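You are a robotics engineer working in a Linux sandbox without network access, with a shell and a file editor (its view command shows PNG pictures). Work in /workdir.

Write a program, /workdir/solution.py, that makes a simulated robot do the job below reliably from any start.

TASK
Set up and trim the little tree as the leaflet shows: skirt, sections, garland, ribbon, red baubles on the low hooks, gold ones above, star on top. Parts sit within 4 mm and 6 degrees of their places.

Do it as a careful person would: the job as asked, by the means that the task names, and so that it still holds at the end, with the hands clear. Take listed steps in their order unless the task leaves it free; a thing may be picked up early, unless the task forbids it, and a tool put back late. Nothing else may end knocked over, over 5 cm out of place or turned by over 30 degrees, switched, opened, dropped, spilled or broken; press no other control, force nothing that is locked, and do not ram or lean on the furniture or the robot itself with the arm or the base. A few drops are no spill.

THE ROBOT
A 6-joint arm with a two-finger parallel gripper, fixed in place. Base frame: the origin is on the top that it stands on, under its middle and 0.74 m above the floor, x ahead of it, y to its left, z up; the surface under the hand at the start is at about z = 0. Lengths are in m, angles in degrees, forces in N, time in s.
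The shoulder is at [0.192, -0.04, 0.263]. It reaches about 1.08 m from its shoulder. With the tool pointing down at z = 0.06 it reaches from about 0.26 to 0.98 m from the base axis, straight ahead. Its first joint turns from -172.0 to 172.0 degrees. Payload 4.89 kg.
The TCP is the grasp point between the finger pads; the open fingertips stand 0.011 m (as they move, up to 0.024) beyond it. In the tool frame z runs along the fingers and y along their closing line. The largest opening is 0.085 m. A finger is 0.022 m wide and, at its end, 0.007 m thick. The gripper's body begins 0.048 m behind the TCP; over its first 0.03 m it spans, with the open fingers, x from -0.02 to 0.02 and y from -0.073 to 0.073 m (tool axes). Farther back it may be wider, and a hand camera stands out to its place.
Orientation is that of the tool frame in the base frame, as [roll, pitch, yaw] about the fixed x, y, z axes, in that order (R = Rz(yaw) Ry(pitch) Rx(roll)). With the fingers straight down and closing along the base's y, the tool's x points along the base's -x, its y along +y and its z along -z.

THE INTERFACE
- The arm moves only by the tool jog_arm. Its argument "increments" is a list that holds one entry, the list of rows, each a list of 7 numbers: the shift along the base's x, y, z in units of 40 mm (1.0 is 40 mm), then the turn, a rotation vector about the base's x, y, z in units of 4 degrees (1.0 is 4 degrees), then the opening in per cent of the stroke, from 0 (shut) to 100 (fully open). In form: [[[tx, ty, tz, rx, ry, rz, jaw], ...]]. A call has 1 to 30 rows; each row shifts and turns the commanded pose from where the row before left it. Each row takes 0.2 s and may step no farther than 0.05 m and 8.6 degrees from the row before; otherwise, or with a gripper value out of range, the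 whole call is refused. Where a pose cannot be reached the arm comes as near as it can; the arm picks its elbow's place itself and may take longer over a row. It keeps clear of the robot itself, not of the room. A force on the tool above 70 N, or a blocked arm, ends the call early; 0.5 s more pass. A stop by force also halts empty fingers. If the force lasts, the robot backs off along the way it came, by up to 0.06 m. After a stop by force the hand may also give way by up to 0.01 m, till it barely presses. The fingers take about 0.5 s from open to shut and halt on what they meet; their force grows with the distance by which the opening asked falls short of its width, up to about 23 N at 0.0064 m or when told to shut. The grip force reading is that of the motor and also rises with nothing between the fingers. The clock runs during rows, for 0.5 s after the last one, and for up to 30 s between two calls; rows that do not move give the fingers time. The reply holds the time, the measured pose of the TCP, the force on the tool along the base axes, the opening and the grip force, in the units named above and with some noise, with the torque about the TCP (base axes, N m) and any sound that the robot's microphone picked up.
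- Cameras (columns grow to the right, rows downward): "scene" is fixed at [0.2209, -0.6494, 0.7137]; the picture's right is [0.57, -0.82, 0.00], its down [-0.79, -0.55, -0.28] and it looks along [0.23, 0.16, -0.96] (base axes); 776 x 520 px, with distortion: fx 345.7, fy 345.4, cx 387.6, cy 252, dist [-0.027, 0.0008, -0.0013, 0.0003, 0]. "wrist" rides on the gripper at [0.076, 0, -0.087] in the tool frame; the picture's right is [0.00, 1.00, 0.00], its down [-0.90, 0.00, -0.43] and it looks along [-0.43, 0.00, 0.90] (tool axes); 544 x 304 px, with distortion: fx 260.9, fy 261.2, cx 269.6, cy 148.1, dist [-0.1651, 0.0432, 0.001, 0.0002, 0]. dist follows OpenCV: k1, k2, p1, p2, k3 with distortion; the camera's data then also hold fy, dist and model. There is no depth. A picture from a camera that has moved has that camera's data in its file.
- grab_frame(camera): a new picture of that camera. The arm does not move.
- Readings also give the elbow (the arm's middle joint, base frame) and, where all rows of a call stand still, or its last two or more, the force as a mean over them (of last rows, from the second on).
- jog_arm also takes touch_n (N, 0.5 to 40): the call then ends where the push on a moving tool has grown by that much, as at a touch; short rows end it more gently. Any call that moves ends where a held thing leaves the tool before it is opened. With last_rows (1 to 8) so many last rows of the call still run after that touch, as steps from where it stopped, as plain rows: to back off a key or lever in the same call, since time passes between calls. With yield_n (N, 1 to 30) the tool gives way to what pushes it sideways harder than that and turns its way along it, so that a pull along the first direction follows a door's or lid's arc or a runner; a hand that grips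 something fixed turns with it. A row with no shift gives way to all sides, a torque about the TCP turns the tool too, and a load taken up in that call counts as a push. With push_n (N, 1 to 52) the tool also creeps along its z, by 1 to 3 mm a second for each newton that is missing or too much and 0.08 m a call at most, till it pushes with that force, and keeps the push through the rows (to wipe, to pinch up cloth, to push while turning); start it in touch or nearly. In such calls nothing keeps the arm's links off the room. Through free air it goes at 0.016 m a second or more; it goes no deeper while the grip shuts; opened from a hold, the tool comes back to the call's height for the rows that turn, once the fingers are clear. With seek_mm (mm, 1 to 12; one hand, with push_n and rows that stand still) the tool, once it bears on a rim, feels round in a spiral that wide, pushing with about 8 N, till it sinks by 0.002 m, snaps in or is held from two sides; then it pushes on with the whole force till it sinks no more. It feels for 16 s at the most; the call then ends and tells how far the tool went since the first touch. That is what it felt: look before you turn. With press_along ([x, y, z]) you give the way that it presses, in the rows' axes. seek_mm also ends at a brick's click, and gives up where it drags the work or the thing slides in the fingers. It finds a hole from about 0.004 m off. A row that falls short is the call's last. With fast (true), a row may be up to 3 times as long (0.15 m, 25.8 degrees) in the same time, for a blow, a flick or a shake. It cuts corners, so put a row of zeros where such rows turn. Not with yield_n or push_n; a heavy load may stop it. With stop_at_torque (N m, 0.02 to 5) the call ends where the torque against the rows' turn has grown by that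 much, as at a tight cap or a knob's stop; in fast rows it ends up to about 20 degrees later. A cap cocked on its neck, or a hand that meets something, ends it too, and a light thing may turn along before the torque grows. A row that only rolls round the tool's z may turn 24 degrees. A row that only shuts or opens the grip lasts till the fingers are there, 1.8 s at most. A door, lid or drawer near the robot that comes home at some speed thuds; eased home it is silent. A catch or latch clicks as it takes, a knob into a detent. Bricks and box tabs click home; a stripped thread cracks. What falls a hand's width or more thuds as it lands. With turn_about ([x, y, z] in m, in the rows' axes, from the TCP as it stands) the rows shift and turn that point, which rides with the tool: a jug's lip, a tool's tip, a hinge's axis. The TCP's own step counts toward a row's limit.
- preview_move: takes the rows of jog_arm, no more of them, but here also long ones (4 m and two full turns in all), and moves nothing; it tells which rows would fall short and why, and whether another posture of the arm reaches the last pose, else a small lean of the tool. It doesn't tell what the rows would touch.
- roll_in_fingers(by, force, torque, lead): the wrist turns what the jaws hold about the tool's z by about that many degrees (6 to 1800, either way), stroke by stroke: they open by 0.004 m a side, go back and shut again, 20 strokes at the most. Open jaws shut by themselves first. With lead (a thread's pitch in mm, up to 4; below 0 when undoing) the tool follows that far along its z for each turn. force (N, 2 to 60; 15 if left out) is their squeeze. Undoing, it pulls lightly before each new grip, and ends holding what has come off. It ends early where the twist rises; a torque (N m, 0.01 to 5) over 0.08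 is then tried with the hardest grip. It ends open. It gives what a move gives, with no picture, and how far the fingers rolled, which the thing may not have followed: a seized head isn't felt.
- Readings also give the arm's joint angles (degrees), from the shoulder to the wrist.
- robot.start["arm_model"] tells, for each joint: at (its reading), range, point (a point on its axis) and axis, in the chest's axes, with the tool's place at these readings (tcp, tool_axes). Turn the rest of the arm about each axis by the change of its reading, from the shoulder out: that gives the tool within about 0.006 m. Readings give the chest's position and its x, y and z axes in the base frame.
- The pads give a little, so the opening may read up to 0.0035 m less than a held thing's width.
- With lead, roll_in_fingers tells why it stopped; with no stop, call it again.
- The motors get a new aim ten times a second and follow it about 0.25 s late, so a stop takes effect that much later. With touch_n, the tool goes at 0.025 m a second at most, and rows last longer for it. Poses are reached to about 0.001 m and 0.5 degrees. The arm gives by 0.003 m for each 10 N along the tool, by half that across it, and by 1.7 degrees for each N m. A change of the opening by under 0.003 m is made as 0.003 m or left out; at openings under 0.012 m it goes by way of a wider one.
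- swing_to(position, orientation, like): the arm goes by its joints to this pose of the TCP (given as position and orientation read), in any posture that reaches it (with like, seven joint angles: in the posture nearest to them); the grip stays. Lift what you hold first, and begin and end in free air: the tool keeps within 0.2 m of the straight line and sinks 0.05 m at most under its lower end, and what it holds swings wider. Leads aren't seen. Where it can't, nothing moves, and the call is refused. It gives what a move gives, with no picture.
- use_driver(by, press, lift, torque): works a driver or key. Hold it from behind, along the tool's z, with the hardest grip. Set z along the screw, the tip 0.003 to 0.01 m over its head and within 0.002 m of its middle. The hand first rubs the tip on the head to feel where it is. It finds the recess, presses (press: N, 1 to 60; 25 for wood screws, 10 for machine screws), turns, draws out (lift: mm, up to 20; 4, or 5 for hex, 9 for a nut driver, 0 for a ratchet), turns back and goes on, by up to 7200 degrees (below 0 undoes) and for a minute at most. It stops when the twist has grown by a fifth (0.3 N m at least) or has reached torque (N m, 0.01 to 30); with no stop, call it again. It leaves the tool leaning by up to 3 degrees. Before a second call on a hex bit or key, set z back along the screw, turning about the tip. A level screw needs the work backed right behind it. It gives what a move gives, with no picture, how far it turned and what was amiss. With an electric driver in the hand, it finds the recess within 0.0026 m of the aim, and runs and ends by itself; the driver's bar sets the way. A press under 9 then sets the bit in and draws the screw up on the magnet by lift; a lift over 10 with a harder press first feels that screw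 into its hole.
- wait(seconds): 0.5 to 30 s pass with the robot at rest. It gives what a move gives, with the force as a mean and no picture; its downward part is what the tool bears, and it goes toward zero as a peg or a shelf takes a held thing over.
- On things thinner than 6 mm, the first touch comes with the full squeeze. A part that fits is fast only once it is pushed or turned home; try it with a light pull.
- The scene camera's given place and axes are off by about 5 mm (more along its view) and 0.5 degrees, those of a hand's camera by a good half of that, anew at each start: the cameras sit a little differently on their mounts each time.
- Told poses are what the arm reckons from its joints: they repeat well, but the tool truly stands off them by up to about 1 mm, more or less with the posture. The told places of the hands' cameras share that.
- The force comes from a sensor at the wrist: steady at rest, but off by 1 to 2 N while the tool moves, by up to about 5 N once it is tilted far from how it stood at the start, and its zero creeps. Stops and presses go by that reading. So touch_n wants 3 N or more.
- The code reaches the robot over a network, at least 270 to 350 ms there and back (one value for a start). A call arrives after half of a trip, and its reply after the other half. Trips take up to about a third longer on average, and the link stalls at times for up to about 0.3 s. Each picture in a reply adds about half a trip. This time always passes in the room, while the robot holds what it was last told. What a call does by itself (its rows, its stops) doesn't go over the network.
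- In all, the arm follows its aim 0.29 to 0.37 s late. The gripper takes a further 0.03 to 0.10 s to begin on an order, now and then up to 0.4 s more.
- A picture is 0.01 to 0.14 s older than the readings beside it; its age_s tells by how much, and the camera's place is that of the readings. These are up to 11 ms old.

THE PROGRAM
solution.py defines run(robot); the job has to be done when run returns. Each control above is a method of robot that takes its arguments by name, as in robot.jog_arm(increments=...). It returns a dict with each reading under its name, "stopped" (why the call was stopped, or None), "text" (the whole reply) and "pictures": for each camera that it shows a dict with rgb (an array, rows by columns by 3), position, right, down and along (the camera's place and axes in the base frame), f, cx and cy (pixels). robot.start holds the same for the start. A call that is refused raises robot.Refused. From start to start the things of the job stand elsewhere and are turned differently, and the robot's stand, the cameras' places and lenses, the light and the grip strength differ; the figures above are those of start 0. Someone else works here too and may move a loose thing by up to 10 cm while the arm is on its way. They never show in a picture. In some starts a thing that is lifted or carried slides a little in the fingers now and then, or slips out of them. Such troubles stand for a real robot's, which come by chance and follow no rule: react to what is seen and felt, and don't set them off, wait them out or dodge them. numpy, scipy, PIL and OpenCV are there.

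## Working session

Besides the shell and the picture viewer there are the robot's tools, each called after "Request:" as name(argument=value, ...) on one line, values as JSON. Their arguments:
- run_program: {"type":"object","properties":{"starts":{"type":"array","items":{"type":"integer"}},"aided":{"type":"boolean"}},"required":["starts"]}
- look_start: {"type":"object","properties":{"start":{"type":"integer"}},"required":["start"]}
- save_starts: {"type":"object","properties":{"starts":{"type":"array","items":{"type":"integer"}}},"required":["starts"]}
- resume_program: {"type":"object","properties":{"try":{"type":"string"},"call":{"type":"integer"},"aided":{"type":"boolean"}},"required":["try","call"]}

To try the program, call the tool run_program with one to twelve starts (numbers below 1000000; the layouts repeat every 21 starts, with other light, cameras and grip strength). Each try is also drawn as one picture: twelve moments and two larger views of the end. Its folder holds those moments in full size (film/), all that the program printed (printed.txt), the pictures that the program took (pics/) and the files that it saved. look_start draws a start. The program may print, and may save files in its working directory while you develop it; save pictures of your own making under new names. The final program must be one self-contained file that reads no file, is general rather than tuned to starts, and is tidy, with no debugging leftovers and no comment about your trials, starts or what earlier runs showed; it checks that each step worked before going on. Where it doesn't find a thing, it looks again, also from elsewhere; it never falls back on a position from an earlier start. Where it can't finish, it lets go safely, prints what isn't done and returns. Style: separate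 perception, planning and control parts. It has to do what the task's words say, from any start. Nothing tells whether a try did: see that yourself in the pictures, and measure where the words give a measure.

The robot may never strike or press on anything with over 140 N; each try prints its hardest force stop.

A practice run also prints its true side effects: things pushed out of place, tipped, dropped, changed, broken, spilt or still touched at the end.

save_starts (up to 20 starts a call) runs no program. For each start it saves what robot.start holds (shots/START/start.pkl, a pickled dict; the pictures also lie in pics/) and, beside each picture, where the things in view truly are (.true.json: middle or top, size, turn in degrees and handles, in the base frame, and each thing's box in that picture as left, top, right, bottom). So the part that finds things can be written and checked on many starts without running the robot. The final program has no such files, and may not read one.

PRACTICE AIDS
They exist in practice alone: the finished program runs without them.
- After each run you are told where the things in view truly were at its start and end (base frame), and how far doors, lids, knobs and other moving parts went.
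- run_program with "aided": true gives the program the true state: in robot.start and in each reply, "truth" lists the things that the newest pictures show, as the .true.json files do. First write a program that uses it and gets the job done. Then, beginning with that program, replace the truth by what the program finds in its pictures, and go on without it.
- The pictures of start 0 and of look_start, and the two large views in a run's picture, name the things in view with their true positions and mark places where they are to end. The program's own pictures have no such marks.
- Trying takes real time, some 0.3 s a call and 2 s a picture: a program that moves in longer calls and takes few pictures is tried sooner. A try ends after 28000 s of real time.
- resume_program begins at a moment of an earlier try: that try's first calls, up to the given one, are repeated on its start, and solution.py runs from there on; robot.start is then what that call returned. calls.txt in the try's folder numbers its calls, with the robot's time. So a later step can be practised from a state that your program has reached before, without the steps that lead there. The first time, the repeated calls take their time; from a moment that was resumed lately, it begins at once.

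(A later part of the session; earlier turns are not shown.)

View /workdir/view/a.png

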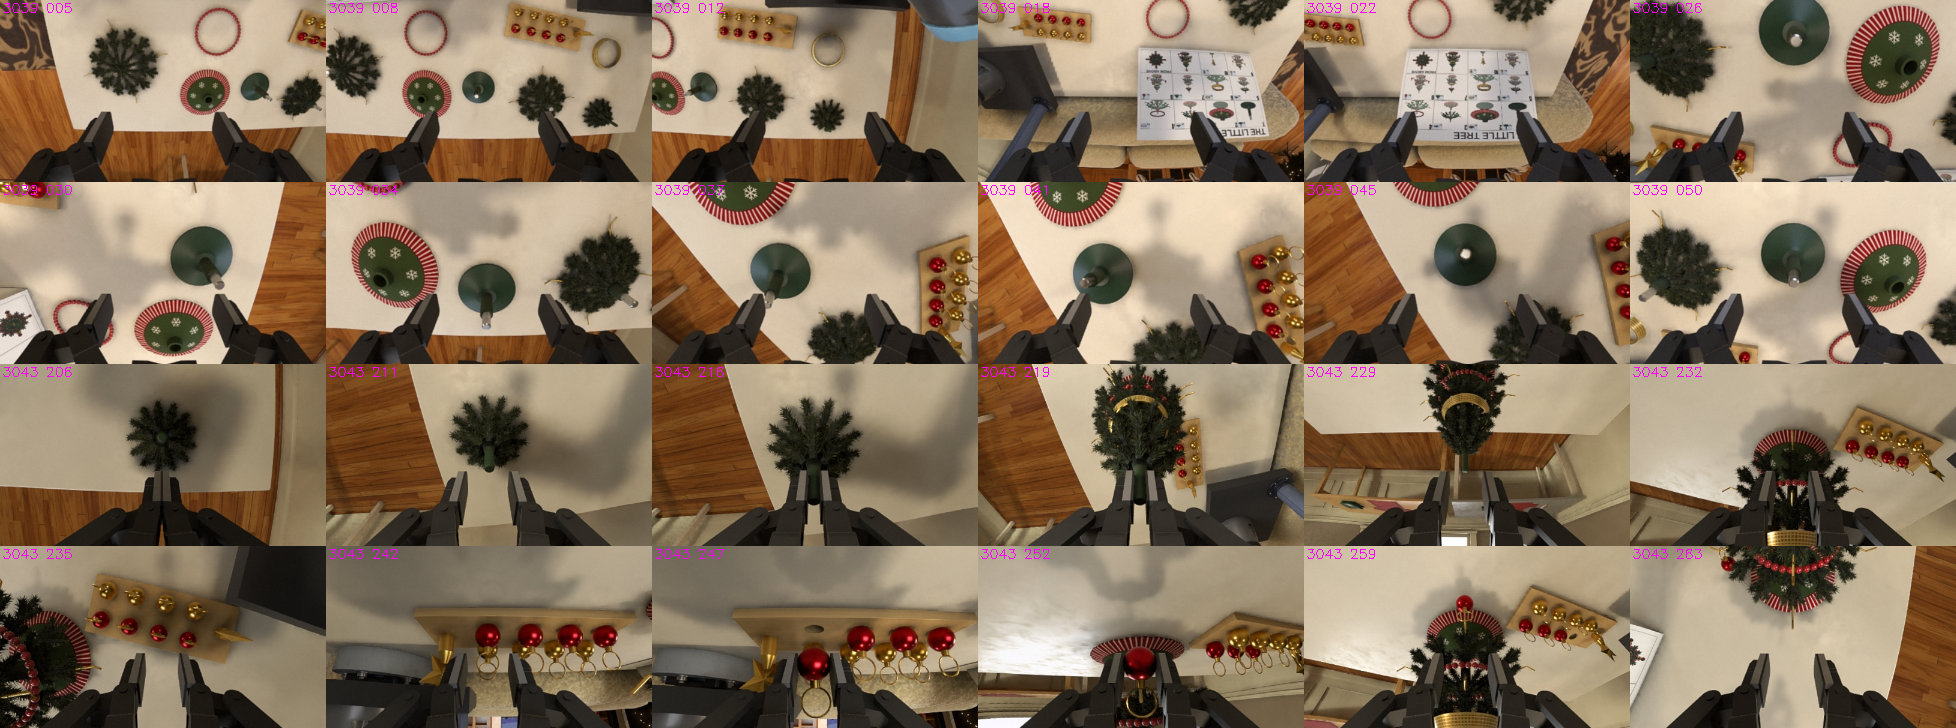

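```bash
cd /workdir && ls -la solution.py && python3 -m py_compile solution.py && echo compiled && wc -l solution.py && grep -nE "open\(|pickle|np\.load|imread|imwrite|truth|\.json" solution.py | head -20; ls; ls -d */ | head -30; find . -maxdepth 3 -name "solution*.py" -newer solution.py | head; tail -n 25 solution.py
```

```text
-rw-r--r-- 1 agent agent 127794 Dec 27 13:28 solution.py
compiled
2577 solution.py
__pycache__
dev
log.txt
pics
runs
shots
solution.py
src
start0
view
__pycache__/
dev/
pics/
runs/
shots/
src/
start0/
view/
./runs/077_start3045/solution.py
./runs/077_start3041/solution.py
./runs/077_start3040/solution.py
./runs/077_start3036/solution.py
./runs/077_start3039/solution.py
./runs/077_start3038/solution.py
./runs/077_start3042/solution.py
./runs/077_start3037/solution.py
./runs/077_start3047/solution.py
./runs/077_start3043/solution.py

    def align_hooks(self):
        """Turns the middle section by one of its hooks till these stand over those of the large one."""
        large, middle = self.scene.parts["large"], self.scene.parts["middle"]
        for pushes in range(4):
            hook = round((45 - middle.frame.yaw) / 90) % 4
            self.measure_hooks(hook, middle, large)
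            off = wrap(middle.frame.yaw - large.frame.yaw, 90)
            if abs(off) < self.HOOK_SLACK or pushes == 3:
                return
            yaw = middle.frame.yaw + 90 * hook - off
            radius, direction = middle.shape.hook + 0.012, heading(yaw - 90 * np.sign(off))
            wire = middle.frame.p + radius * heading(yaw) + 0.005 * UP - 0.0013 * direction
            self.push(wire, direction, radius * np.radians(abs(off)))


def run(robot):
    job = Job(robot)
    try:
        job.build()
    except Failure as trouble:
        print(f"Giving up: {trouble}.")
    job.stand_back()
    undone = [part.name for part in job.scene.parts.values() if not part.fitted]
    print("Not in place: " + ", ".join(undone) + "." if undone else "The tree is set up and trimmed.")
```

```bash
cd /workdir && for d in runs/077_start30*; do cmp -s solution.py $d/solution.py && echo "$d same" || echo "$d DIFFERENT"; done
```

```text
runs/077_start3036 same
runs/077_start3037 same
runs/077_start3038 same
runs/077_start3039 same
runs/077_start3040 same
runs/077_start3041 same
runs/077_start3042 same
runs/077_start3043 same
runs/077_start3044 same
runs/077_start3045 same
runs/077_start3046 same
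runs/077_start3047 same
```

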